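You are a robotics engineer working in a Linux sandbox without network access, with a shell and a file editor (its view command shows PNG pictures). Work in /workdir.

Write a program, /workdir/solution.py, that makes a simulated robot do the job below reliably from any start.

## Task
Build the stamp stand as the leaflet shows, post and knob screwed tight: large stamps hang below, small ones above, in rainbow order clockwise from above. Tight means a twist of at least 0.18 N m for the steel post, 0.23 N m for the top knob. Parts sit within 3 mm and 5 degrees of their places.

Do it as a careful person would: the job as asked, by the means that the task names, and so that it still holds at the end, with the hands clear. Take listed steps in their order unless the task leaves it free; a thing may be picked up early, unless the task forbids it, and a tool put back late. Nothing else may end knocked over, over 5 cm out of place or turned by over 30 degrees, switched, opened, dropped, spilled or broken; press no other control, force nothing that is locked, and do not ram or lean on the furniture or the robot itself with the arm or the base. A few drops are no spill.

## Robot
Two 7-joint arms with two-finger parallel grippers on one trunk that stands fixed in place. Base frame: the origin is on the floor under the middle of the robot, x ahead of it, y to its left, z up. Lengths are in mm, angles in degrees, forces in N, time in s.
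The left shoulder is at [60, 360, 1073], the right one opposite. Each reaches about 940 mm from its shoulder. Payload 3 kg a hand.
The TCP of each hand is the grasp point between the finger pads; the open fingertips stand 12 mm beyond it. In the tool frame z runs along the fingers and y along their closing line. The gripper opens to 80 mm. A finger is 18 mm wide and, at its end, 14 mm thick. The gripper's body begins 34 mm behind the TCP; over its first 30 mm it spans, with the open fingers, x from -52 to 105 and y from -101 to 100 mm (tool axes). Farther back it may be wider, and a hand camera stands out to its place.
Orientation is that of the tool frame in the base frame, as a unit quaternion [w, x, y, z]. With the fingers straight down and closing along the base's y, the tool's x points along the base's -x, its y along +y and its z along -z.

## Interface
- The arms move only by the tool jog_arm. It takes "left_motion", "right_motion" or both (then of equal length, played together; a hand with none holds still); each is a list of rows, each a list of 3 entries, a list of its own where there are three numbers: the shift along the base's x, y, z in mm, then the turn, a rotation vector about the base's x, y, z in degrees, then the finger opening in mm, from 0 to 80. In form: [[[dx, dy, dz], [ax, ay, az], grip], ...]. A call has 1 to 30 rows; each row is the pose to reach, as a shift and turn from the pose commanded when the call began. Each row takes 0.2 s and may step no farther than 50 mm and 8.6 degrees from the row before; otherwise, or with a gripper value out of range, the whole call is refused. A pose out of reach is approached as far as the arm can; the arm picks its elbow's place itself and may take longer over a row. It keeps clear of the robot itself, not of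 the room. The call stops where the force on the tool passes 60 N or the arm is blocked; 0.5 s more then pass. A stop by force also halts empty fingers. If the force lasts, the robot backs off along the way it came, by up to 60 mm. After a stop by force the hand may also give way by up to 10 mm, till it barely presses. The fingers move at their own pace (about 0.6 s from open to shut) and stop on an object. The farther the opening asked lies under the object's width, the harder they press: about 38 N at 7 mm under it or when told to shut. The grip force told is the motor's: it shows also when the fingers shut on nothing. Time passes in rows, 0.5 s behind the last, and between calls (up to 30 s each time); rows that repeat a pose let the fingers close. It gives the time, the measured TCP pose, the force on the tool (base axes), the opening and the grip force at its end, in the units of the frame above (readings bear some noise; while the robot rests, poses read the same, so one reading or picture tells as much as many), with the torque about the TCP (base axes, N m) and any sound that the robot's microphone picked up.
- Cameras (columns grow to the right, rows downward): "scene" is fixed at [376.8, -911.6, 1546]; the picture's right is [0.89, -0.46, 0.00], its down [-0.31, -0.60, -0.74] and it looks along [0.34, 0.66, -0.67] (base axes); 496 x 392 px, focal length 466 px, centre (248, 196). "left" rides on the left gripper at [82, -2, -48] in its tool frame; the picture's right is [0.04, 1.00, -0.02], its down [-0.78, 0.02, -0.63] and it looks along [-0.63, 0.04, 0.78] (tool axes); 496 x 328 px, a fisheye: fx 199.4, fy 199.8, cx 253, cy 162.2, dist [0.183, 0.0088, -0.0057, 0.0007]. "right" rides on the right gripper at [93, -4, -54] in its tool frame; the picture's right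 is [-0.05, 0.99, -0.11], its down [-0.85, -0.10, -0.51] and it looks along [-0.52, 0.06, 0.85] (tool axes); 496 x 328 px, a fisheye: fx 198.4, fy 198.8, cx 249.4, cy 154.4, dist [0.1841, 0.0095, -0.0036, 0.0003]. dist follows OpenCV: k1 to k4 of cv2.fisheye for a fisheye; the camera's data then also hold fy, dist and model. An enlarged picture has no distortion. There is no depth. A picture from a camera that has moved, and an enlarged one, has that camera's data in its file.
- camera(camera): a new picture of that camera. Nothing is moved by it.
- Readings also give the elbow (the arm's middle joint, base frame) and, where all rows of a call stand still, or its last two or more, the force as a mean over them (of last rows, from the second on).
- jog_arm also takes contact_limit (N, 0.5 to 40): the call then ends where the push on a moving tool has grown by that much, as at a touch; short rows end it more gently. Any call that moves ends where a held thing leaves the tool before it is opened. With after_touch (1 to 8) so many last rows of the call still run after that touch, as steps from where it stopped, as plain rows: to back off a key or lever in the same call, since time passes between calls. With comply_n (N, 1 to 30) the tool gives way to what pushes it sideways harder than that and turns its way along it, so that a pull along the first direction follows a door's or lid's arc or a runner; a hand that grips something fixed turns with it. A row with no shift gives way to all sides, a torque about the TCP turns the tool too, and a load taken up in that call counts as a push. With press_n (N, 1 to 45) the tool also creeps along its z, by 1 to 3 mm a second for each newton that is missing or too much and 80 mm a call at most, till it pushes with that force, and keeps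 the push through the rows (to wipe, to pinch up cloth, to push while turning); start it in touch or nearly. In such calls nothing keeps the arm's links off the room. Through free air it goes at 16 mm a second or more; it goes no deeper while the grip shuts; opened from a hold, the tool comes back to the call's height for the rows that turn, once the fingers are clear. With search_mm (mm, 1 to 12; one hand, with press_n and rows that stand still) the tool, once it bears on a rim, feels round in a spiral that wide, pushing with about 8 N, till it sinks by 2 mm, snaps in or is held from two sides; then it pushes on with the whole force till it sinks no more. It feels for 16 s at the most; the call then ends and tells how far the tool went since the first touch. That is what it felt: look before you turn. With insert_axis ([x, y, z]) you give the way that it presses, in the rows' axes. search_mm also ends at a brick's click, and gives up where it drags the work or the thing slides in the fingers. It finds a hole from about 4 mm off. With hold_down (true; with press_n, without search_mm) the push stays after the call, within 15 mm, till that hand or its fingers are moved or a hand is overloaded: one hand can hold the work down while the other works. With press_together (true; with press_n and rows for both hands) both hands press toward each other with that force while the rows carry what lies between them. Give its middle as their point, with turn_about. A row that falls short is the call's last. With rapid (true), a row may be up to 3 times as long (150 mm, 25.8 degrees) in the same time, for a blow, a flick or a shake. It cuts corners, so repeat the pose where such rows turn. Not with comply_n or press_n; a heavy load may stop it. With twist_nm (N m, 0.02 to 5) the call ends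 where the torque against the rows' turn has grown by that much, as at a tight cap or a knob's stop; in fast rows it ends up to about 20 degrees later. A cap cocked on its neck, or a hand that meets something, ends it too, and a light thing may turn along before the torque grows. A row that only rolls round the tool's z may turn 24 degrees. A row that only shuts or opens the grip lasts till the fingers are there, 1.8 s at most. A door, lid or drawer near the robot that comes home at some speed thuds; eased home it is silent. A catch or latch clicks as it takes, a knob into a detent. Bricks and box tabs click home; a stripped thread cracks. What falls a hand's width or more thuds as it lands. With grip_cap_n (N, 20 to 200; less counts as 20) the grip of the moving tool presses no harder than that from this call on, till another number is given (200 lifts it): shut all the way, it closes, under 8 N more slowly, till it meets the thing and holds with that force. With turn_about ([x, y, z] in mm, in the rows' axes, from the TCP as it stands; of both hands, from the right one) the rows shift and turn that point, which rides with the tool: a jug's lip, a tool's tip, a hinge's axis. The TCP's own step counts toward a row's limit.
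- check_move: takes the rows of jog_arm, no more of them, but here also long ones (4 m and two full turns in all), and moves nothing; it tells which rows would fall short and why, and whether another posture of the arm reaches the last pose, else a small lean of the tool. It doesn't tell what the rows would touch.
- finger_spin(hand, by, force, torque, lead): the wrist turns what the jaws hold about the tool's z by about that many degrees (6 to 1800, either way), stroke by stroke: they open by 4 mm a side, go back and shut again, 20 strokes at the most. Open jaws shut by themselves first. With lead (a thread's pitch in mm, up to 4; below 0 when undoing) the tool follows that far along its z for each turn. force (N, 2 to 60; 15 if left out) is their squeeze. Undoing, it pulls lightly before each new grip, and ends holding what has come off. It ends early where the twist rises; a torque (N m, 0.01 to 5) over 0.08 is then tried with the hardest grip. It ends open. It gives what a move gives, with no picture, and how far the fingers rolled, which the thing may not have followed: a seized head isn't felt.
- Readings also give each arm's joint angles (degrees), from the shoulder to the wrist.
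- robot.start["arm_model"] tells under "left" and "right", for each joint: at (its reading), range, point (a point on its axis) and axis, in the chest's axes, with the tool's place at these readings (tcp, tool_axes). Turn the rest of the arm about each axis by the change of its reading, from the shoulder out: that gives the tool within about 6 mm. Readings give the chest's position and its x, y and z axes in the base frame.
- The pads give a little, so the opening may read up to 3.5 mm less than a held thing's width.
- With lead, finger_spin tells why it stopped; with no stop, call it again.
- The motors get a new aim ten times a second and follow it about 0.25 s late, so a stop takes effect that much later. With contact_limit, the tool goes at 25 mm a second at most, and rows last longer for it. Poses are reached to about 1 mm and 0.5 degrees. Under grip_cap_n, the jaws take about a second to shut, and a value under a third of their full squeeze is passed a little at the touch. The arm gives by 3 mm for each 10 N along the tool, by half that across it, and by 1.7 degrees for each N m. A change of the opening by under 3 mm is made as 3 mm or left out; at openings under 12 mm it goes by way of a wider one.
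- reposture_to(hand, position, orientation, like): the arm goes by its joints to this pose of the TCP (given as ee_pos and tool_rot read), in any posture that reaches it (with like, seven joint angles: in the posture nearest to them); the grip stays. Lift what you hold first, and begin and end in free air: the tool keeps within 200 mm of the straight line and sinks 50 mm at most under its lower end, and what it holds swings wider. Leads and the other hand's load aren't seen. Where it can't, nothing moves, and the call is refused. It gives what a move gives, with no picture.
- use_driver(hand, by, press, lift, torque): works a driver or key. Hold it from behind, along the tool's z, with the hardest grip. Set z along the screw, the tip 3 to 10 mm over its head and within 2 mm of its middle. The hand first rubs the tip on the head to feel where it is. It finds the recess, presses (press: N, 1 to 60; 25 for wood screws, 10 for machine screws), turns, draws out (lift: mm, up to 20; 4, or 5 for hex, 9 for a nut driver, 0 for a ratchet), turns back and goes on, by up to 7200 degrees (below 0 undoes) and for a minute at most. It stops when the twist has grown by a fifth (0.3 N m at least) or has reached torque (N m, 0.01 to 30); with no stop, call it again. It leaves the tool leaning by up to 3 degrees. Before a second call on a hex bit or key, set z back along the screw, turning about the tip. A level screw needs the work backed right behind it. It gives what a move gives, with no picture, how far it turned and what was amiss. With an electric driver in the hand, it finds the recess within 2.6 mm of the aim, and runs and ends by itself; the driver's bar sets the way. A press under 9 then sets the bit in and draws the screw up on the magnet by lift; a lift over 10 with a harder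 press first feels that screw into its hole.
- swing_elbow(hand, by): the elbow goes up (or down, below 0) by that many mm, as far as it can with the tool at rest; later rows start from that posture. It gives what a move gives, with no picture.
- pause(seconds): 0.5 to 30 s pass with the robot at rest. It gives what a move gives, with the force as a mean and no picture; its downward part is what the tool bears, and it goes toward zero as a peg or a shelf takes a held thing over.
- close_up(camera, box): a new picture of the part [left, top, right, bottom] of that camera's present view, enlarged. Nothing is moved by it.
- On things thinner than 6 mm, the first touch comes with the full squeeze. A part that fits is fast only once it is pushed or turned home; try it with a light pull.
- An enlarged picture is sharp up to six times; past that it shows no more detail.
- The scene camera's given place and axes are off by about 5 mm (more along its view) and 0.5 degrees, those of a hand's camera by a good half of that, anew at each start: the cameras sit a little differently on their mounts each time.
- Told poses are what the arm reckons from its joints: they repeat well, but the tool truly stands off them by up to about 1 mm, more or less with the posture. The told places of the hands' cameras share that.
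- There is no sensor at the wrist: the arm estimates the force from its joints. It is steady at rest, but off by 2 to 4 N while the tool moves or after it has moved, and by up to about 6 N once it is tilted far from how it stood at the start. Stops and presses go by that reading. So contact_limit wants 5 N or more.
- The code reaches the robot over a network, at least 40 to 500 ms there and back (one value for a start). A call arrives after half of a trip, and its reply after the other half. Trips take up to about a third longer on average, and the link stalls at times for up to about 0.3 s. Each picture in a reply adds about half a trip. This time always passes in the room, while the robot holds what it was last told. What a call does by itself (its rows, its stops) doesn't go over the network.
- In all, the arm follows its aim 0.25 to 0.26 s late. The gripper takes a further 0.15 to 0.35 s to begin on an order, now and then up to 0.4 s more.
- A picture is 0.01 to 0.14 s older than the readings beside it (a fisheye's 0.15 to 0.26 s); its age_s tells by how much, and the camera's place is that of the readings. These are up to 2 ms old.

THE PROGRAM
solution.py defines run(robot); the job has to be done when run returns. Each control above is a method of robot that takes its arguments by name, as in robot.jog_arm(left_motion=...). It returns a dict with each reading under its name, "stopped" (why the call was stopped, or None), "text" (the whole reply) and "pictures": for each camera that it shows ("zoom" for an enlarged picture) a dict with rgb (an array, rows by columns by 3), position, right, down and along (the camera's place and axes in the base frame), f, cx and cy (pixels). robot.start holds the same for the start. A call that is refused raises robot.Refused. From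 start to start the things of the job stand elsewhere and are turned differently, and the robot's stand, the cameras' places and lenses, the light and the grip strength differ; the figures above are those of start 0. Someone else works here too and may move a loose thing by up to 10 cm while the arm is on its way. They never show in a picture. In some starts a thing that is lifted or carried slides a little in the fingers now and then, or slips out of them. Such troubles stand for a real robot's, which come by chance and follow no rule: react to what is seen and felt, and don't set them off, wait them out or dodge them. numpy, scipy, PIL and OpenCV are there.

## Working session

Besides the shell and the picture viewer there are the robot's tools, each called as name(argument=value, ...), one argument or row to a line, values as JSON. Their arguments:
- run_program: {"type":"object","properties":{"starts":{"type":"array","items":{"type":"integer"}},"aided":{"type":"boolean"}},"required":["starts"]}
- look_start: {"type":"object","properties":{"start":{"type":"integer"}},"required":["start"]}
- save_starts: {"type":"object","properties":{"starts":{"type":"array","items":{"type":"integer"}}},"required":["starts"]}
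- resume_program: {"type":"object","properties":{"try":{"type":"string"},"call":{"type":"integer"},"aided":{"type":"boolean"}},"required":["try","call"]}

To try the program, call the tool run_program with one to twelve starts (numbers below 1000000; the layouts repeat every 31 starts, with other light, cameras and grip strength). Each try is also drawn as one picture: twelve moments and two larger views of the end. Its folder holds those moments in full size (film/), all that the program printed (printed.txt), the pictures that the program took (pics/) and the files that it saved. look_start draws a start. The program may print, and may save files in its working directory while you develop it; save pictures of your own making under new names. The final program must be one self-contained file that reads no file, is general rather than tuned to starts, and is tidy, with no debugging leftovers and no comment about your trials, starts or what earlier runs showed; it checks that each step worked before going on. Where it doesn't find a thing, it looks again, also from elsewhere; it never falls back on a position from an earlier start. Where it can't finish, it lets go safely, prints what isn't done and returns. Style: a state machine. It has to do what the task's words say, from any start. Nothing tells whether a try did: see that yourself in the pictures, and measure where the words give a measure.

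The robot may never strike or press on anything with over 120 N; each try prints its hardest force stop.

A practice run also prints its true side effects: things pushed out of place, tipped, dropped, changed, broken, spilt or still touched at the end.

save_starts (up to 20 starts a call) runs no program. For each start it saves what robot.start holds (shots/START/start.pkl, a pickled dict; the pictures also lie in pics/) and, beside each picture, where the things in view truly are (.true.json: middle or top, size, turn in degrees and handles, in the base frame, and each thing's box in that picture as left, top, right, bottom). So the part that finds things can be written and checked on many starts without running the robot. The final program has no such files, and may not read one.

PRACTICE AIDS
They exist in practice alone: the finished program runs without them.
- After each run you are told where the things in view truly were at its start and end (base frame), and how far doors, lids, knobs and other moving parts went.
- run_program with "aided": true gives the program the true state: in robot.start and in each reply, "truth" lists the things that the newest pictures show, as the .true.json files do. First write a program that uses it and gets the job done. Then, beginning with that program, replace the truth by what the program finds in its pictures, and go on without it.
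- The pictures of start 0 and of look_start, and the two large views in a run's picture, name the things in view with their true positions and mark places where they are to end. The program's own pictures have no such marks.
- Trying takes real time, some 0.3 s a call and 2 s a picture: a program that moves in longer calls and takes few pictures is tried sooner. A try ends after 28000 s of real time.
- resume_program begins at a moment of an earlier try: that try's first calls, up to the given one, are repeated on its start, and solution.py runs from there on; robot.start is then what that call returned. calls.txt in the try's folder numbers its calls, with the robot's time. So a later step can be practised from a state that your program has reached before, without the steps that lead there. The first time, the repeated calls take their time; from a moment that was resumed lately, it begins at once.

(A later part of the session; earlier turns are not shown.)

View /tmp/m.png

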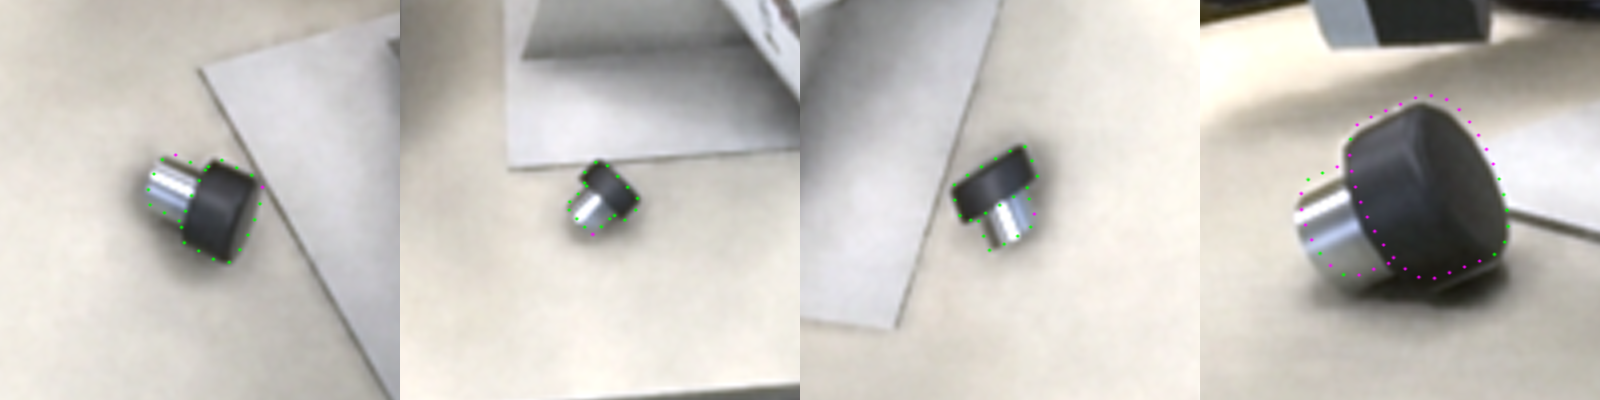

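```bash
cd /workdir/dev && wc -l *.py && cat mk && cat c_find.py
```

```text
   243 a_shapes.py
     8 again.py
   335 b_vision.py
    79 base.py
    19 bf.py
    18 bh.py
    24 bl.py
    20 br.py
    29 bs.py
   294 c_find.py
   209 d_arm.py
    25 e1.py
    39 e2.py
    28 e3.py
    45 e4.py
    38 e5.py
   262 e_scene.py
     4 ed.py
   312 f_plan.py
    17 fa.py
    20 fa2.py
    96 fk.py
   631 g_job.py
    13 mv.py
    16 rp.py
    13 sv.py
    19 t1.py
    42 t10.py
    14 t11.py
    25 t2.py
    51 t3.py
    31 t4.py
    28 t5.py
    30 t6.py
    22 t7.py
     6 t8.py
    37 t9.py
     5 tops.py
    60 vt.py
    13 wb.py
    18 why.py
    11 x1.py
    16 x2.py
    16 x3.py
    20 x4.py
    10 yaws.py
   107 z_dev.py
  3418 total
#!/bin/bash
# mk [final] | mk [VAR=value ...] [resume=statefile]
cd /workdir/dev
cat a_shapes.py b_vision.py c_find.py d_arm.py e_scene.py f_plan.py g_job.py > ../solution.py
[ "$1" = final ] && exit
cat z_dev.py >> ../solution.py
for a in "$@"; do case $a in resume=*) echo "RESUME='$(base64 -w0 ../runs/${a#resume=})'";; *.py) cat $a;; *) echo "$a";; esac >> ../solution.py; done
python3 -m py_compile ../solution.py; rm -rf ../__pycache__


# ---------------------------------------------------------------- finding things

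WORK_AREA = ((240.0, 1060.0), (-900.0, 700.0))
LEAFLET_COLUMNS, LEAFLET_ROWS = (-132.0, 0.0, 132.0), (36.0, 64.0, 118.0, 208.0)
LEAFLET_UPRIGHTS, LEAFLET_RULES = (-196.3, -65.4, 65.4, 196.3), (10.0, 95.7, 181.4, 267.0)
OTHER_SIZE = {"large stamp": "small stamp", "small stamp": "large stamp"}
POOR_FIT, GOOD_FIT, SURE_FIT, CLEAR_FIT = 0.38, 0.5, 0.6, 0.85


def work_grid(step, z):
    x, y = np.meshgrid(*(np.arange(low, high, step) for low, high in WORK_AREA), indexing="ij")
    return np.stack([x, y, np.full_like(x, z)], -1)


def find_desk_height(views):
    """The level at which neighbouring views agree best on what is dark."""
    def discord(z):
        grid, differing, shared = work_grid(6.0, z), 0.0, 1.0
        seen = [(view.shows(pixels), sample(view.stuff["black"], pixels)) for view in views for pixels in [view.project(grid)]]
        for (shown_a, a), (shown_b, b) in zip(seen, seen[1:]):
            differing += abs(a - b)[shown_a & shown_b].sum()
            shared += (shown_a & shown_b).sum()
        return differing / shared

    eye = min(view.T[2, 3] for view in views)
    rough = min(np.arange(eye - 560, eye - 240, 10.0), key=discord)
    return min(rough + np.arange(-8.0, 9.0, 2.0), key=discord)


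def find_leaflet(views, foot):
    """The pose of the leaflet's lower edge (x away from the reader), by its grid of pictures."""
    back, side, yaw = (a.ravel() for a in np.meshgrid(np.arange(60.0, 300, 6), np.arange(-240.0, 241, 10), np.arange(-27.0, 28, 3)))
    away, left = heading(yaw), heading(yaw + 90)
    edge = foot.origin + back[:, None] * away + side[:, None] * left
    slope = away * np.sin(np.radians(LEAFLET_LEAN)) + Z * np.cos(np.radians(LEAFLET_LEAN))
    total, count = np.zeros(len(yaw)), np.full(len(yaw), 6.0)
    for view in views:
        light = cv2.GaussianBlur(view.rgb.min(2), (0, 0), 2.5)
        for column, row in itertools.product(LEAFLET_COLUMNS, LEAFLET_ROWS):
            pixels = view.project(edge + slope * row + left * (column + np.array([0, -52, 52]))[:, None, None])
            ink, *paper = sample(light, pixels)
            shown = view.shows(pixels).all(0)
            total += shown * np.clip(np.minimum(*paper) - ink, -20, 70)
            count += shown
    rating = total / count
    if rating.max() < 20:
        return None
    weights = np.maximum(rating - 0.93 * rating.max(), 0)
    return pose(np.average(edge, 0, weights), turn(Z * np.average(yaw, 0, weights)))


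def refine_leaflet(leaflet, views):
    """The leaflet's pose, scaled to its size, by the thin lines between its pictures."""
    marks = [(0, y, z) for y in LEAFLET_UPRIGHTS for z in np.linspace(LEAFLET_RULES[0], LEAFLET_RULES[-1], 30)]
    marks += [(0, y, z) for z in LEAFLET_RULES for y in np.linspace(LEAFLET_UPRIGHTS[0], LEAFLET_UPRIGHTS[-1], 30)]
    marks = np.array(marks) @ turn(Y * LEAFLET_LEAN).T
    lines = [np.minimum(cv2.morphologyEx(view.rgb.mean(2), cv2.MORPH_BLACKHAT, np.ones((5, 5))), 10) for view in views]
    lines = [cv2.GaussianBlur(image, (0, 0), 1.3) - cv2.GaussianBlur(image, (0, 0), 5.0) for image in lines]

    def changed(change):
        return leaflet @ pose([*change[:2], 0], turn(Z * change[2]) * change[3])

    def blankness(change):
        points = apply(changed(change), marks)
        return -sum(sample(image, pixels)[view.shows(pixels)].sum()
                    for view, image in zip(views, lines) for pixels in [view.project(points)])

    bounds = [(-30, 30), (-25, 25), (-6, 6), (0.9, 1.1)]
    return changed(optimize.differential_evolution(blankness, bounds, popsize=25, seed=0, polish=False).x)


def find_block(post, views):
    """The pose of the wooden block that the post comes on, scaled to its size."""
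    def wood_seen(T):
        points = apply(T, BLOCK_TOP)
        return sum(view.tint(view.project(points), WARM)[view.sees(points)].sum() for view in views)

    return max((pose(post.origin, turn(Z * yaw) * post.scale) for yaw in range(0, 360, 3)), key=wood_seen)


def resting_poses(part, fallen):
    """The ways in which the part can rest on a level z = 0, with its key piece over the origin."""
    if not fallen:
        tilts = [np.eye(3)]
    elif part.kind in PLATES:
        tilts = []
    else:
        (_, foot_radius, _, foot_top), *_ = cylinders = part.cylinders()
        _, key_radius, key_low, key_top = cylinders[KEY_PIECE[part.kind]]
        spans = [key_top - foot_top] if part.colour else [np.inf] + [key_low] * (part.kind == "knob")
        slants = np.degrees(np.arctan2(foot_radius - key_radius, spans))
        tilts = [turn(Z * yaw) @ turn(Y * (90 + slant)) for slant in slants for yaw in range(0, 360, 12)]
        tilts += [turn(Y * 180)] * (part.kind == "knob")
    _, _, low, high = part.cylinders()[KEY_PIECE[part.kind]]
    poses = []
    for R in tilts:
        key = R[:, 2] * (low + high) / 2
        poses.append(pose([-key[0], -key[1], -part.at(pose(rotation=R)).lowest], R))
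    return poses


def likeness_at(part, shifts, views):
    """For each shift of the part, how well the views show its materials there and not around it."""
    total, count = np.zeros(len(shifts)), np.full(len(shifts), 0.3)
    spokes = heading(np.arange(0.0, 360.0, 17.2 if part.kind in PLATES else 36.0))[:, None]
    rings = ((0.85 if part.kind in PLATES else 0.62, 0), (1.08, 5))
    pieces = [piece for piece in part.cylinders() if piece[1] > 0.3 * part.radius and piece[0] != "light"]
    for view in views:
        rating, shown = 0.0, view.sees(part.centre + shifts, 8)
        for material, radius, low, high in pieces:
            middle = part.origin + part.axis * (low + high) / 2 + shifts[shown]
            ray = unit(middle - view.eye)
            side = unit(np.cross(ray, part.axis))
            cosine = abs(ray @ part.axis)[:, None]
            length = (high - low) / 2 * np.sqrt(1 - np.minimum(cosine, 1) ** 2) + radius * cosine
            inside, outside = (
                view.likeness(view.project(middle + spokes[..., :1] * side * (radius * share + more)
                                           + spokes[..., 1:2] * np.cross(ray, side) * (length * share + more)),
                              material, part.hues).mean(0) for share, more in rings)
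            rating = rating + (inside - outside) / len(pieces)
        total[shown] += rating
        count += shown
    return total / count


def rivals(part, others):
    """The other parts that could be mistaken for this one."""
    return [other for other in others if other is not part and (other.colour or not part.colour)]


def candidates(part, views, level, fallen=False, others=(), most=7, variants=1):
    """Likely poses of a part that rests on the given level: so many variants at each of the likeliest spots."""
    material, radius, low, high = part.cylinders()[KEY_PIECE[part.kind]]
    rated, shifts = [], {}
    for T in resting_poses(part, fallen):
        height = round(T[2, 3] + T[2, 2] * (low + high) / 2)
        if height not in shifts:
            grid = work_grid(3.0 + radius / 20, level).reshape(-1, 3)
            keys = grid + Z * height
            votes = sum(view.sees(keys) * (view.likeness(view.project(keys), material, part.hues) - 0.25) for view in views)
            grid = grid[votes > 0]
            for other in rivals(part, others):
                grid = grid[other.distance(grid + Z * height) > 0.5 * min(radius, 12.0)]
            shifts[height] = grid
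        if len(shifts[height]):
            rating = likeness_at(part.at(T), shifts[height], views)
            rated += [(rating[k], shifts[height][k], T) for k in np.argsort(-rating)[:600] if rating[k] > 0.12]
    spots = []
    for _, shift, T in sorted(rated, key=lambda entry: -entry[0]):
        spot = next((spot for spot in spots if norm(shift - spot[0][0]) < 1.2 * radius), None)
        if spot is None:
            spots += [[(shift, T)]] * (len(spots) < most)
        elif len(spot) < variants and all(norm(shift - s) > 0.45 * radius or T[:3, 2] @ U[:3, 2] < 0.94 for s, U in spot):
            spot.append((shift, T))
    return [part.at(shifted(T, shift)) for spot in spots for shift, T in spot]


def turn_to_slots(disc, views):
    """Turns a disc to where its slots show in the views."""
    angles = np.arange(-30.0, 30.0, 1.5)
    spokes = heading(angles[:, None, None] + np.arange(0, 360, 60)[:, None]) * (disc.radius - np.array([[5], [11], [17]]))
    points = apply(disc.T, spokes + Z * PLATE / 2)
    light = sum((view.shows(pixels) * (1 - sample(view.stuff["black"], pixels))).sum((1, 2))
                for view in views for pixels in [view.project(points)])
    disc.T = turned(disc.T, disc.axis * angles[ndimage.gaussian_filter1d(light, 2, mode="wrap").argmax()])


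def desk_freedoms(part):
    """How a resting part may be fitted. A plate is so wide that the hand's small error in height shows on it."""
    may_turn = "disc" in part.kind or not part.upright
    return ON_DESK + (pivot(Z),) * may_turn + (0.15 * slide(Z),) * (part.kind in PLATES)


def fit_resting(part, views, others, reach):
    """Fits a part that rests on a level. A disc that fits badly may have been turned."""
    if fit([part], views, desk_freedoms(part), others, reach) < CLEAR_FIT and "disc" in part.kind:
        second = part.at(part.T)
        turn_to_slots(second, views)
        if fit([second], views, desk_freedoms(part), others) > part.score + 0.03:
            part.T, part.score = second.T, second.score
    return part.score


def fit_loose(part, views, others, reach):
    """Fits a part that rests on the desk. A disc that doesn't fit lying flat may lean on something."""
    fit_resting(part, views, others, reach)
    if "disc" in part.kind and part.score < CLEAR_FIT and all(view.pins_down(part.centre) for view in views):
        leaning = part.at(part.T)
        for span in (14.0, 8.0, 4.0):
            turn_to_slots(leaning, views)
            fit([leaning], views, [way(axis) for way in (slide, pivot) for axis in (X, Y, Z)], others, span)
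        if leaning.score > max(part.score + 0.1, 0.75) and angle_between(leaning.axis, part.axis) > 2.5:
            part.T, part.score = leaning.T, leaning.score
    return part.score


def single_scores(part, views, others):
    """How well the part fits each view by itself."""
    return np.array([fit([part.at(part.T)], [view], desk_freedoms(part), others) if Outline(part, view, others).share > 0.3 else 0.0
                     for view in views])


def witnesses(part, views, others):
    """Fits a part that has been guessed at, and returns the views that bear it out."""
    if fit_loose(part, views, others, 14.0 if part.kind in PLATES else 6.0) < POOR_FIT:
        return []
    spine = np.array([part.origin + part.axis * (low + high) / 2 for _, _, low, high in part.cylinders()])
    if any(other.distance(spine).min() < 2 for other in rivals(part, others)):
        return []
    scores = single_scores(part, views, others)
    if part.kind in OTHER_SIZE and scores.max() >= SURE_FIT:
        twin = part.at(part.T)
        twin.kind = OTHER_SIZE[part.kind]
        if single_scores(twin, views, others)[scores > 0].sum() > scores.sum() + 0.02:
            return []
    return [view for view, score in zip(views, scores) if score >= SURE_FIT]


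def stands_on_wood(part, views):
    ring = part.origin + RING * (part.radius + 9)
    wood = np.concatenate([sample(view.stuff["wood"], view.project(ring))[view.sees(ring)] for view in views])
    return wood.sum() > 0.4 * len(wood)


def sightings(part, views, desk, others, thorough):
    """The places on the desk where the part seems to be, each with a rating. Only a thorough search finds fallen parts."""
    ways = [(desk + BLOCK_HEIGHT * part.scale, False)] * (part.kind == "post") + [(desk, False)] + [(desk, True)] * thorough
    for level, fallen in ways:
        variants = {"knob": (1, 30), "post": (5, 8)}.get(part.kind, (1, 2))[fallen]
        for guess in candidates(part, views, level, fallen, others, variants=variants):
            seen_in = witnesses(guess, views, others)
            if seen_in and (thorough or len(seen_in) > 1 or guess.score > 0.8):
                guess.only_seen_from = seen_in[0].eye if len(seen_in) == 1 else None
                on_its_level = part.kind != "post" or (level > desk) == stands_on_wood(guess, views)
                rating = guess.score - 0.3 * (len(seen_in) < min(2, len(views))) - 0.15 * (not on_its_level)
                yield rating - 0.1 * fallen, guess
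                if rating > CLEAR_FIT:
                    return


def rough_fit(part, view):
    """The part fitted to one view with its size left free, which needs no calibrated camera."""
    trial = part.at(part.T)
    for reach in (18.0, 10.0, 4.0):
        if "disc" in part.kind:
            turn_to_slots(trial, [view])
        fit([trial], [view], (*desk_freedoms(trial), GROW), reach=reach)
    return trial


def first_sight(kind, scale, views, desk, others):
    """Finds the foot or a disc before the cameras are calibrated."""
    found = []
    for guess in candidates(Part(kind, pose(), scale), views, desk, others=others, most=5):
        trials = [rough_fit(guess, view) for view in views if Outline(guess, view).share > 0.6]
        trials = sorted((trial for trial in trials if abs(trial.scale / scale - 1) < 0.13), key=lambda trial: -trial.score)
        if trials and trials[0].score > GOOD_FIT:
            found.append((np.mean([trial.score for trial in trials[:2]]), trials[0]))
    return max(found, key=lambda entry: entry[0])[1] if found else None


def hue_of(stamp, views, others):
    pixels = [(view, view.project(stamp.point(61.0) + RING * 5)) for view in views if Outline(stamp, view, others).share > 0.2]
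    hues = [hue for view, at in pixels for hue in sample(view.hue, at, nearest=True)[view.tint(at, stamp.hues) > 0.3]]
    return np.median(hues) if hues else stamp.hue


def tell_colours_apart(stamps):
    """Gives the stamps of each size their colours in the order of their hues."""
    for kind in OTHER_SIZE:
        tier = sorted((stamp for stamp in stamps if stamp.kind == kind), key=lambda stamp: RAINBOW.index(stamp.colour))
        seen = sorted(((stamp.hue, stamp.T) for stamp in tier), key=lambda entry: entry[0])
        for stamp, (hue, T) in zip(tier, seen):
            stamp.hue, stamp.T = hue, T


def measure_hold(part, hold, view, others):
    """The pose of a held part in the tool frame, which may have slid or swung since it was gripped."""
    closing = view.tool[:3, 1]
    across = unit(np.cross(closing, Z))
    spin = [pivot((view.tool @ hold)[:3, 2])] * ("disc" in part.kind)
    best, to_beat = hold, GOOD_FIT
    guesses = [(0, 0, 0.04, 2.5, 0.06)] + [(drop, swung, 0.08, 4.0, 0.03) for drop in (0, 6, 12, 18, 24) for swung in (0, 15, -15)]
    for drop, swung, play, reach, lead in guesses:
        trial = part.at(shifted(turned(view.tool @ hold, closing * swung, view.tool[:3, 3]), -drop * Z))
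        if spin:
            turn_to_slots(trial, [view])
        if fit([trial], [view], [slide(Z), slide(closing), play * slide(across), pivot(closing), *spin], others, reach) > to_beat:
            best, to_beat = inverse(view.tool) @ trial.T, trial.score + lead
        if trial.score > CLEAR_FIT:
            break
    return best
```

```bash
cd /workdir/dev && cat e_scene.py
```

```text
# ---------------------------------------------------------------- the scene

STEPS = ("large disc", "post", "large stamp", "small disc", "knob", "small stamp")
CARRIER = {
    "large disc": ("foot", SHOULDER), "post": ("large disc", HUB_TOP), "large stamp": ("large disc", PLATE - HEAD_UNDER),
    "small disc": ("post", SHOULDER), "knob": ("small disc", HUB_TOP), "small stamp": ("small disc", PLATE - HEAD_UNDER),
}
STUD_OF = {"large disc": "foot", "post": "foot", "small disc": "post", "knob": "post"}
MONITOR_BEHIND = 215.0
USUAL_STRAY, FARTHEST_STRAY = 100.0, 280.0


def step_of(part):
    return STEPS.index(part.kind)


@functools.lru_cache(maxsize=None)
def surface_points(kind):
    points = []
    for _, radius, low, high in Part(kind, pose(), 1.0).cylinders():
        for z in np.linspace(low, high, int((high - low) / 16) + 2):
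            for r in np.arange(radius, 3.0, -12.0) if z == high else [radius]:
                points.append(heading(np.linspace(0, 360, 6 + int(0.55 * r), endpoint=False)) * r + Z * z)
    return np.concatenate(points)


def move_together(parts, motion):
    for part in parts:
        part.T = motion @ part.T


class Scene:
    """What is known of the desk: the stand so far, the loose parts and those yet to be found."""

    def __init__(self, desk, foot, discs, leaflet):
        self.desk, self.leaflet = desk, leaflet
        self.stand, self.loose = [foot], list(discs)
        self.missing = [Part(kind, foot.T, foot.scale, colour) for kind in OTHER_SIZE for colour in RAINBOW]
        self.missing += [Part(kind, foot.T, foot.scale) for kind in ("post", "knob")]
        self.stand_known = True
        self.area = None
        width, slope = (LEAFLET_WIDTH + 8) * Y, turn(Y * LEAFLET_LEAN) @ Z * (LEAFLET_LENGTH + 4)
        self.fixed = apply(leaflet, np.concatenate([
            sheet_points(-width / 2 - 4 * X, width, slope, 12.0),
            sheet_points(-width / 2 + 5 * Z, width, X * slope[0], 25.0),
            sheet_points(MONITOR_BEHIND * X - 420 * Y, 760 * Y, 430 * Z, 22.0) / norm(leaflet[:3, 0])]))

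    @property
    def foot(self):
        return self.stand[0]

    @property
    def lead(self):
        """The part by which the stand is measured: its uppermost disc, or the bare foot."""
        return self.mounted("small disc") or self.mounted("large disc") or self.foot

    @property
    def known(self):
        return self.stand + self.loose

    @property
    def doubtful(self):
        return [part for part in self.loose if part.only_seen_from is not None]

    @property
    def complete(self):
        return self.stand_known and not self.missing and not self.doubtful

    def mounted(self, kind):
        return next((part for part in self.stand if part.kind == kind), None)

    def put(self, part, group=None):
        """Files the part under the stand, the loose or the missing parts; under none while it is held."""
        for parts in (self.stand, self.loose, self.missing):
            if part in parts and part.kind != "foot":
                parts.remove(part)
        if group is not None and part.kind != "foot":
            group.append(part)

    def mark_out(self, views):
        """Notes the area that the kit lies in, which is sure to be desk, and the post's block with its peg."""
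        points = np.concatenate([part.origin + RING * part.radius for part in self.known])
        self.area = cv2.convexHull(np.float32(points[:, :2]))
        for post in (part for part in self.loose if part.kind == "post" and part.lowest > self.desk + 5):
            block = np.concatenate([BLOCK_TOP, BLOCK_TOP - Z * BLOCK_HEIGHT / 2, np.outer([8, 16, 24], Z)])
            self.fixed = np.concatenate([self.fixed, apply(find_block(post, views), block)])

    def obstacles(self, without=()):
        parts = [part for part in self.known if part not in without]
        return np.concatenate([self.fixed] + [apply(part.T, surface_points(part.kind) * part.scale) for part in parts])

    def obstacles_near(self, part, origin, on_stand):
        """What is in the way of the part at this place. On the stand, its own seat isn't."""
        points = self.obstacles([part])
        far = norm((points - origin)[:, :2])
        if on_stand:
            far[far < np.where(self.mounted(CARRIER[part.kind][0]).distance(points) < 1, 45, 20)] = np.inf
        return points[far < 420]

    def cleared(self, until=None):
        """The scene without its loose parts, and with the stand built up to the turn of the part `until`."""
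        future = copy.copy(self)
        future.stand, future.loose = list(self.stand), []
        for part in sorted(self.loose, key=step_of) if until else ():
            if step_of(part) < step_of(until) + bool(until.colour):
                future.stand += [part.at(turned(future.place_of(part), Z * angle, self.foot.origin)) for angle in (0, 30)]
        return future

    def place_of(self, part):
        """The pose in which the part belongs on the stand. A stamp's x axis points out of its slot."""
        kind, height = CARRIER[part.kind]
        carrier = self.mounted(kind)
        if not part.colour:
            yaw = (self.mounted("large disc") or part).yaw
            return pose([*self.mounted(STUD_OF[part.kind]).origin[:2], carrier.point(height)[2]], turn(Z * yaw))
        yaw = carrier.yaw - 60 * RAINBOW.index(part.colour)
        return pose(carrier.point(height) + heading(yaw) * (carrier.radius - SEAT_DEPTH * part.scale), turn(Z * yaw))

    def off_place(self, part):
        """How far the part is shifted from its place, and how far its slots are turned from the lower disc's."""
        place = self.place_of(part)
        return part.origin - place[:3, 3], wrap(part.yaw - bearing(place[:3, 0]), 60) * (part.kind == "small disc")

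    def sits_well(self, part, most_shift=1.8, most_angle=2.0):
        shift, angle = self.off_place(part)
        return abs(angle) < most_angle and (not part.colour or norm(shift) < most_shift)

    def find_on_stand(self, part, view):
        """Measures a disc on its stud or a stamp in its slot. False if it isn't there."""
        place, others = self.place_of(part), self.known
        for out in (0, 6, 12, 18) if part.colour else (0,):
            trial = part.at(pose(place[:3, 3] + out * place[:3, 0], turn(Z * part.yaw)))
            if not part.colour:
                turn_to_slots(trial, [view])
            fit([trial], [view], desk_freedoms(trial) + (slide(Z),) * (not part.colour), others)
            if trial.score >= GOOD_FIT and abs(trial.origin[2] - place[2, 3]) < 3.5:
                yaw = bearing(place[:3, 0]) + wrap(trial.yaw - bearing(place[:3, 0]), 60)
                part.T = pose(trial.origin, turn(Z * yaw))
                if not part.colour:
                    move_together(set(self.stand) - {part}, pose((part.origin - place[:3, 3]) * [1, 1, 0]))
                return True
        return False

    def beyond_kit(self, point):
        """How far a point lies outside the area that the kit was found in."""
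        return 0.0 if self.area is None else max(0.0, -cv2.pointPolygonTest(self.area, tuple(point[:2]), True))

    def is_desk(self, spot, radius):
        return cv2.pointPolygonTest(self.area, tuple(spot[:2]), True) > radius - 25

    def free_spots(self, part, room):
        """Places on the desk with this much room all round."""
        spots = work_grid(12.0, self.desk).reshape(-1, 3)
        spots = spots[[self.is_desk(spot, part.radius) for spot in spots]]
        points = self.obstacles([part])
        gaps = cKDTree(points[points[:, 2] < self.desk + 130, :2]).query(spots[:, :2])[0]
        return spots[gaps > room], gaps[gaps > room]

    def check_plates(self, views):
        """Measures the foot and the discs. One that isn't at the same place in two views needs another look."""
        for part in self.known:
            seen_in = witnesses(part, views, self.known)
            part.only_seen_from = None if len(seen_in) > 1 else (seen_in or views)[0].eye
        self.stand_known = self.foot.only_seen_from is None

    def observe(self, view, held=()):
        """Brings the scene up to date with a view."""
        view.leaflet = self.leaflet
        if all(part.kind != "foot" for part in held):
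            self.follow_stand(view, held)
        for part in list(self.loose):
            self.follow_loose(part, view, [*self.known, *held])
        self.look_for_missing([view], held)

    def follow_loose(self, part, view, others):
        """Measures a loose part, if the view shows enough of it."""
        share, doubtful = Outline(part, view, others).share, part in self.doubtful
        if share < 0.3 or view.pixels_per_mm(part.centre) < (0.5 if doubtful else 0.75):
            return
        trial = part.at(part.T)
        score = fit_loose(trial, [view], others, 4.0)
        if doubtful and score >= SURE_FIT and part.kind not in SCREWED:
            if angle_between(view.eye - part.centre, part.only_seen_from - part.centre) > 12:
                part.only_seen_from = None
        if share > (0.35 if part.kind in PLATES else 0.6):
            if score >= GOOD_FIT and view.pins_down(part.centre):
                part.T = trial.T
            elif score < POOR_FIT:
                self.put(part, self.missing)

    def look_for_missing(self, views, held=()):
        for view in views:
            view.leaflet = self.leaflet
        for part in list(self.missing):
            may_be_mounted = self.stand_known and part.kind not in SCREWED and self.mounted(CARRIER[part.kind][0])
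            if may_be_mounted and self.find_on_stand(part, views[-1]):
                self.put(part, self.stand)
        for thorough in (False, True):
            for sought in list(self.missing):
                options = [(rating - self.beyond_kit(guess.centre) / 2000, guess)
                           for rating, guess in sightings(sought, views, self.desk, [*self.known, *held], thorough)
                           if self.beyond_kit(guess.centre) < (FARTHEST_STRAY if thorough else USUAL_STRAY)]
                if options:
                    found = max(options, key=lambda option: option[0])[1]
                    part = self.identify(found, views) if sought.colour else sought
                    part.T, part.only_seen_from = found.T, found.only_seen_from
                    self.put(part, self.loose)

    def identify(self, stamp, views):
        """Which of the missing stamps this one is, by its hue and by where they were last seen."""
        hue = hue_of(stamp, views, self.known)
        part = min((part for part in self.missing if (part.kind, part.hues) == (stamp.kind, stamp.hues)),
                   key=lambda part: abs(part.hue - hue) - 30 * (norm(part.origin - stamp.origin) < 10))
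        if self.area is None:
            part.hue = hue
        return part

    def follow_stand(self, view, held):
        """Measures the stand, and looks for it if it isn't where it was."""
        if self.stand_known:
            shown = [part for part in self.stand[::-1] if part.kind in PLATES and view.pixels_per_mm(part.centre) > 0.75
                     and unit(view.eye - part.origin)[2] > 0.28 and Outline(part, view, [*self.known, *held]).share > 0.3]
            self.stand_known = not shown or any(self.fit_stand(part, part.T, view, held) for part in shown)
        if not self.stand_known:
            lead = self.lead
            guesses = [lead] + candidates(lead, [view], lead.origin[2], others=self.loose, most=3)
            guesses += candidates(self.foot, [view], self.desk, others=self.loose, most=3)
            places = (self.likeliest_turn(lead, np.r_[guess.origin[:2], lead.origin[2]], view) for guess in guesses)
            self.stand_known = any(self.fit_stand(lead, T, view, held, 12.0) for T in places)

    def fit_stand(self, plate, T, view, held, reach=5.0):
        """Fits one of the stand's plates, beginning at the pose T. Only the uppermost one makes fine corrections."""
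        T = shifted(T, Z * (self.desk - self.foot.origin[2]))
        others = [*(part.at(T @ inverse(plate.T) @ part.T) for part in self.stand), *self.loose, *held]
        trial = plate.at(T)
        fit_resting(trial, [view], others, reach)
        if trial.score >= SURE_FIT and (plate is self.lead or norm(trial.origin - plate.origin) > 4):
            move_together(self.stand, trial.T @ inverse(plate.T))
        return trial.score >= SURE_FIT

    def follow_lower_tier(self, view):
        """Measures how the large disc and its stamps are turned against the small disc."""
        tier = [part for part in self.stand if part.kind.startswith("large")]
        trials = [[part.at(turned(part.T, Z * angle, tier[0].origin)) for part in tier] for angle in (0, 7, 14)]
        best = max(trials, key=lambda trial: fit(trial, [view], (*ON_DESK, pivot(Z)), self.known))
        if best[0].score >= SURE_FIT:
            move_together(tier, best[0].T @ inverse(tier[0].T))

    def likeliest_turn(self, lead, origin, view):
        """The pose of the stand's leading part at this place, turned by its slots and the stamps' colours."""
        trial = lead.at(pose(origin, lead.T[:3, :3]))
        if "disc" in lead.kind:
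            turn_to_slots(trial, [view])

        def colours_seen(T):
            heads = [(part.hues, apply(T @ inverse(lead.T), part.point(HEAD_TOP - 5) + RING * 7)) for part in self.stand if part.colour]
            return sum((view.sees(head) & (view.tint(view.project(head), hues) > 0.45)).mean() for hues, head in heads)

        step = max(range(-2, 4), key=lambda step: colours_seen(turned(trial.T, Z * 60 * step)) - 0.15 * np.sqrt(abs(step)))
        return turned(trial.T, Z * 60 * step)
```

```bash
cd /workdir/dev && sed -n 1,330p g_job.py
```

```text
# ---------------------------------------------------------------- the job

OVERVIEW_HEIGHT, FREE_HEIGHT = 1115.0, 1170.0
OVERVIEWS = ((440.0, 10.0), (380.0, 0.0), (490.0, 14.0))
CALIBRATION_POSES = ((-70, 0, 290), (-70, 0, 165), (0, 18, 165), (85, 0, 165), (165, -22, 165))
SEARCH_ROLLS = (0, 80, -70, 160)
SEARCH_GRID = tuple(itertools.product((500.0, 780.0), (-620.0, -360.0, -100.0, 160.0, 400.0)))
STROKE, USUAL_TURNS, LEAST_SINK = 270.0, {"post": 4.3, "knob": 6.0}, {"post": 3.0, "knob": 1.6}
SNUG_TWIST, PROOF_TWIST = 0.4, 0.33
MOST_VISITS, MOST_ADJUSTMENTS, MOST_HOIST = 20, 3, 12.0


class Job:
    """The state machine. Each state is a method that returns the next state, or None at the end."""

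    def __init__(self, robot):
        readings = dict(robot.start)
        self.robot = robot
        self.arms = [Arm(robot, hand, readings) for hand in HANDS]
        self.arm = self.arms[1]
        self.scene = self.planner = None
        self.views, self.measures, self.false_starts = [], {}, 0
        self.part = self.grasp = self.hold = None
        self.relay, self.spin, self.stand_turn, self.stand_shift = False, 0.0, 0.0, 0 * Z
        self.way_out, self.trouble = [], None
        self.wound = 0.0
        self.tight, self.inspected, self.moved_early = set(), set(), set()
        self.misses, self.adjustments = collections.Counter(), collections.Counter()

    def run(self):
        state, visits = self.survey, collections.Counter()
        while state is not None:
            visits[state, self.part] += 1
            if visits[state, self.part] > MOST_VISITS:
                print(f"Giving up: {self.trouble or 'the work does not get on'}.")
                state = self.finish
            try:
                state = state()
            except (Trouble, self.robot.Refused) as trouble:
                state, self.trouble = self.recover, trouble

    # ------------------------------------------------------------ moves and looks that the states share

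    @property
    def calibrated(self):
        return len(self.measures) == len(self.arms)

    def held(self):
        return [] if self.hold is None else [self.part.at(self.arm.T @ self.hold)]

    def load(self):
        """The held part in the tool frame, if there is one."""
        return None if self.hold is None else self.part.at(self.hold)

    def go(self, goal, *beyond):
        """Takes the working arm to the goal if there is a clear way and it can go on from there. Tells whether it did."""
        stations = self.planner.route(self.arm, goal, self.load())
        if stations is None or not self.arm.can_go(*stations, *beyond):
            return False
        self.arm.move(*stations)
        return True

    def travel(self, goal, purpose=None):
        """Takes the working arm to the goal, if need be by way of its usual posture high over the desk.

        If it can't get there, the pose `purpose` isn't chosen again.
        """
        arm, beyond = self.arm, [] if purpose is None else [purpose]
        if self.go(goal, *beyond):
            return
        if any(self.go(pose([x, np.clip(arm.T[1, 3], -500, 500), FREE_HEIGHT], arm.T[:3, :3])) for x in (450.0, 560.0)):
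            arm.unwind()
            if self.go(goal, *beyond):
                return
        self.planner.banned += [(arm, T) for T in beyond]
        raise NoWay(f"the {arm.hand} arm has no way to the {self.part}")

    def park(self, arm):
        self.arm = arm
        goal = pose([400.0, 500.0 * arm.side, OVERVIEW_HEIGHT], tool_axes(0.0))
        if not arm.is_at(goal, 30.0):
            self.travel(goal)
            if arm.twisted:
                arm.unwind()

    def use(self, arm):
        """Makes this the working arm, with the other one out of its way."""
        self.park(self.arms[1 - self.arms.index(arm)])
        self.arm = arm
        return arm

    def look(self, point=None, radius=None, beside=()):
        """Takes a picture and measures in it the held part, the stand and the loose parts."""
        view = self.arm.look(point, radius)
        if self.hold is not None:
            self.hold = measure_hold(self.part, self.hold, view, self.scene.known)
        self.scene.observe(view, [*self.held(), *beside])
        if point is not None and not self.scene.complete:
            self.scene.observe(self.arm.look(), [*self.held(), *beside])
        return view

    def go_and_look(self, point, roll, height, radius=None):
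        """Looks at a point from nearby, with the hand rolled so far from its usual yaw."""
        nearest = min(self.arms, key=lambda arm: norm(point - arm.shoulder) - 150 * (arm is self.arm))
        arm = self.use(nearest) if self.hold is None else self.arm
        yaw = arm.azimuth(point) - arm.side * roll
        T = pose(point - 70 * heading(yaw) + height * Z, tool_axes(yaw))
        points = self.scene.obstacles()
        while arm.stretch(T) > EASY_STRETCH or self.planner.room(arm, T, points, FULL_OPENING, self.load()) < 25:
            T = shifted(T, 10 * Z - 15 * heading(arm.azimuth(T[:3, 3])))
        self.travel(T)
        return self.look(None if radius is None else point, radius)

    def look_around(self, spot, roll):
        """Takes a wide view of the desk round a spot. Returns it in a list, which is empty if the hand can't get there."""
        try:
            return [self.go_and_look(np.array([*spot[:2], self.scene.desk]), roll, 240.0)]
        except NoWay:
            return []

    def look_at_stand(self, roll):
        view = self.go_and_look(self.scene.lead.origin - 20 * Z, roll, 140.0, 125.0)
        if self.scene.stand_known and self.scene.mounted("small disc"):
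            self.scene.follow_lower_tier(view)
        return view

    def take(self, grasp):
        """Closes the fingers on a part, looking twice on the way in whether things are still as planned."""
        part, arm, scene, T = grasp.part, self.use(grasp.arm), self.scene, grasp.T
        arm.opening = grasp.width + SPARE_OPENING
        self.travel(hover_over(T), T)
        for short in (24.0, 0.0):
            before = {other: other.T for other in scene.known}
            wide = short or part.kind in PLATES
            self.look(*(self.stand_ball() if part in scene.stand else () if wide else (part.centre, part.radius + 60)))
            if not scene.complete or any(norm(other.origin - was[:3, 3]) > 8 for other, was in before.items()):
                raise Trouble(f"things have moved near the {part}")
            T = turned(shifted(T, part.origin - before[part][:3, 3]), swing(before[part][:3, 2], part.axis), part.origin)
            self.way_out = [hover_over(T)]
            if arm.creep(shifted(T, -short * T[:3, 2])):
                raise Trouble(f"the fingers met something at the {part}")
        self.close_on(part, grasp.width)

    def close_on(self, part, width):
        self.arm.grip(0)
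        if abs(self.arm.gap + 1 - width) > 4.5:
            raise Trouble(f"the fingers didn't close on the {part}")

    def carry(self, part):
        """Notes that the part now rides with the hand, squarely between the fingers."""
        hold = inverse(self.arm.T) @ part.T
        axis = hold[:3, 2]
        self.hold = turned(hold, swing(axis, axis * (Y if abs(axis[1]) > 0.8 else X + Z)), 0 * Z)
        self.hold[1, 3] = 0.0
        self.scene.put(part)

    def release(self):
        """Opens the fingers and draws the hand back."""
        arm = self.arm
        if self.hold is not None:
            self.part.T, self.hold = arm.T @ self.hold, None
        self.way_out = [hover_over(arm.T)]
        arm.grip(max(arm.gap, self.part.grip_width) + SPARE_OPENING - 2)
        self.back_out()

    def back_out(self):
        way, self.way_out = self.way_out, []
        if way:
            self.arm.move(*way, step=12.0)

    def stand_ball(self):
        lead = self.scene.lead
        return lead.centre, lead.radius + 35

    def line_up(self):
        """Brings the held part near its place and measures both. Returns the way in, or None if it has changed."""
        def way_in():
            return self.planner.way_in(self.part, self.scene.place_of(self.part), self.hold, self.spin)

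        planned = way_in()
        self.travel(planned[0], planned[-1])
        self.look()
        way = way_in()
        change = inverse(planned[0]) @ way[0]
        return way if self.scene.stand_known and norm(change[:3, 3]) < 7 and norm(turn_vector(change[:3, :3])) < 5 else None

    def miss(self, what):
        """The trouble of a part that missed its place. Every second time it is set down and gripped anew."""
        self.misses[self.part] += 1
        self.relay = self.misses[self.part] % 2 == 0 or "disc" in self.part.kind
        return Trouble(f"the {self.part} {what}")

    def top_grasp(self, part, angle, shift=0 * Z):
        """A grasp along the axis of the post or the knob, from which the hand can roll clockwise by the angle."""
        point = part.origin + Z * grasp_height(part, 0)
        arm = min(self.arms, key=lambda arm: max(arm.stretch(pose(point, DOWN)), arm.stretch(pose(point + shift, DOWN)),
                                                 660 + (arm is not self.arm)))
        low, high = ROLL_RANGE[arm.hand]
        yaw = arm.azimuth(point) + np.clip(angle / 2, low + 5 + angle, high - 5)
        return Grasp(0.0, part, arm, 0, pose(point, tool_axes(yaw)), part.grip_width)

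    def stroke(self, angle, speed, sink, **options):
        """Rolls clockwise by `speed` a row while aiming `sink` mm lower. Returns the angle and whether it stopped."""
        arm, start = self.arm, self.arm.T
        self.way_out = [hover_over(start)]
        angles = np.linspace(0, angle, int(np.ceil(abs(angle) / speed)) + 1)
        poses = [shifted(turned(start, start[:3, 2] * a), -Z * (sink + (sink > 0) * THREAD_PITCH * a / 360)) for a in angles]
        stopped = arm.play([poses[0], *poses, shifted(poses[-1], Z * sink)], **options)
        return arm.attitude(start)[1] - arm.attitude(arm.T)[1], bool(stopped)

    def roll_left(self):
        """How far the hand can still roll clockwise."""
        return self.arm.roll(self.arm.T) - ROLL_RANGE[self.arm.hand][0] - 5

    def turns_left(self):
        """About how many more turns the thread takes."""
        return USUAL_TURNS[self.part.kind] - self.wound / 360

    def regrip(self):
        """Opens the fingers, rolls back for a full stroke and closes them again on the post or the knob."""
        arm, part = self.arm, self.part
        arm.grip(part.grip_width + SPARE_OPENING)
        if norm((arm.T - part.T)[:2, 3]) > 5.5:
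            raise Trouble(f"the stand has shifted under the {part}")
        start, angle = arm.T, STROKE - self.roll_left()
        rolls = [turned(start, -start[:3, 2] * angle * share) for share in eased(abs(angle) / 22, 2)]
        thread_left = max(1.0, THREAD_PITCH * self.turns_left())
        height = self.scene.place_of(part)[2, 3] + grasp_height(part, 0) + thread_left
        goal = pose([*part.origin[:2], height], tool_axes(arm.attitude(start)[1] + angle))
        if arm.play(rolls):
            raise Trouble(f"the hand met something at the {part}")
        arm.move(goal)
        self.close_on(part, part.grip_width)

    # ------------------------------------------------------------ states: getting to know the desk

    def survey(self):
        """Looks over the desk from above and finds its height, the foot, the discs and the leaflet."""
        (left, right), (x, tilt) = self.arms, OVERVIEWS[self.false_starts % len(OVERVIEWS)]
        views = []
        for arm, y in ((right, -520.0), (left, 0.0), (left, 280.0), (right, -250.0)):
            rise = Z * max(0.0, OVERVIEW_HEIGHT - 60 - arm.T[2, 3])
            arm.move(shifted(arm.T, rise), pose([x, y, OVERVIEW_HEIGHT], tool_axes(0.0, tilt)))
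            views.append(arm.look())
        self.views = sorted(views, key=lambda view: view.eye[1])
        desk, scale = np.mean(list(self.measures.values()), 0) if self.calibrated else (find_desk_height(self.views), 1.0)
        parts = []
        for kind in PLATES:
            parts.append(first_sight(kind, parts[0].scale if parts else scale, views, desk, parts))
            if parts[-1] is None:
                raise Trouble(f"the {kind} isn't to be seen")
        leaflet = find_leaflet(views, parts[0])
        if leaflet is None:
            raise Trouble("the leaflet isn't to be seen")
        for part in parts * self.calibrated:
            part.scale = scale
        self.scene = Scene(desk, parts[0], parts[1:], refine_leaflet(leaflet, views) if self.calibrated else leaflet)
        self.planner = Planner(self.scene, self.arms)
        return self.take_stock if self.calibrated else self.calibrate

    def calibrate(self):
        """Looks at a large part from all round, to learn how a camera sits, the desk's height and the kit's scale."""
        arm = self.use(next(arm for arm in self.arms[::-1] if arm not in self.measures))
        part = min(self.scene.known, key=lambda part: norm(part.origin - arm.shoulder))
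        azimuth, views = arm.azimuth(part.origin), []
        for roll, tilt, height in CALIBRATION_POSES:
            T = pose(part.origin + Z * height, tool_axes(azimuth - arm.side * roll, tilt))
            self.travel(shifted(T, -heading(azimuth) * max(20 + 1.5 * abs(tilt), 1.1 * (arm.stretch(T) - 680))))
            views.append(arm.look(part.point(10.0), 110.0))
            if rough_fit(part, views[-1]).score < GOOD_FIT:
                raise Trouble(f"the {part} isn't where it was")
        if fit_mount(part, views, ()) < 0.7:
            raise Trouble(f"the {arm.hand} camera's views don't agree")
        arm.mount = views[0].mount
        self.measures[arm] = part.origin[2], part.scale
        self.park(arm)
        return self.survey if self.calibrated else self.calibrate

    def take_stock(self):
        """Finds all parts in the views of the calibrated cameras."""
        self.scene.check_plates(self.views)
        self.scene.look_for_missing(self.views)
        return self.search

    def search(self):
        """Looks from other places until nothing is missing and every part has been seen from two sides."""
        scene = self.scene
        last_seen = ([scene.foot] * (not scene.stand_known) + scene.missing + scene.doubtful + [scene.foot])[0].origin
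        outlooks = [(last_seen, roll) for roll in SEARCH_ROLLS] + [(spot, roll) for roll in SEARCH_ROLLS[:2] for spot in SEARCH_GRID]
        for spot, roll in outlooks:
            if scene.missing or not scene.stand_known:
                self.look_around(spot, roll)
            for part in scene.doubtful:
                if part in scene.doubtful:
                    self.confirm(part)
            if scene.complete:
                return self.sort_out if scene.area is None else self.choose
        print(f"Not found: the {[*scene.missing, *scene.doubtful, 'stand'][0]}.")
        return self.finish

    def confirm(self, part):
        """Looks at a part from other sides and seeks it in those views together.

        If no two of them show it, it counts only where it keeps its place among the kit.
        """
        scene, centre, views = self.scene, part.centre, []
        for roll in SEARCH_ROLLS:
            views += self.look_around(part.centre, roll)
            if len(views) > 2 and part in scene.doubtful + scene.missing:
                scene.put(part, scene.missing)
                scene.look_for_missing(views)
            if part not in scene.doubtful:
                return
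        if norm(part.centre - centre) > 20 or scene.beyond_kit(centre) > USUAL_STRAY / 2:
            scene.put(part, scene.missing)
        part.only_seen_from = None

    def sort_out(self):
        """Settles the stamps' colours and the kit's area, once all parts have been found."""
        tell_colours_apart([part for part in self.scene.loose if part.colour])
        self.scene.mark_out(self.views)
        return self.choose

    # ------------------------------------------------------------ states: building

    def choose(self):
        """Decides what comes next in the leaflet's order, and how to get at it."""
        scene, planner = self.scene, self.planner
```

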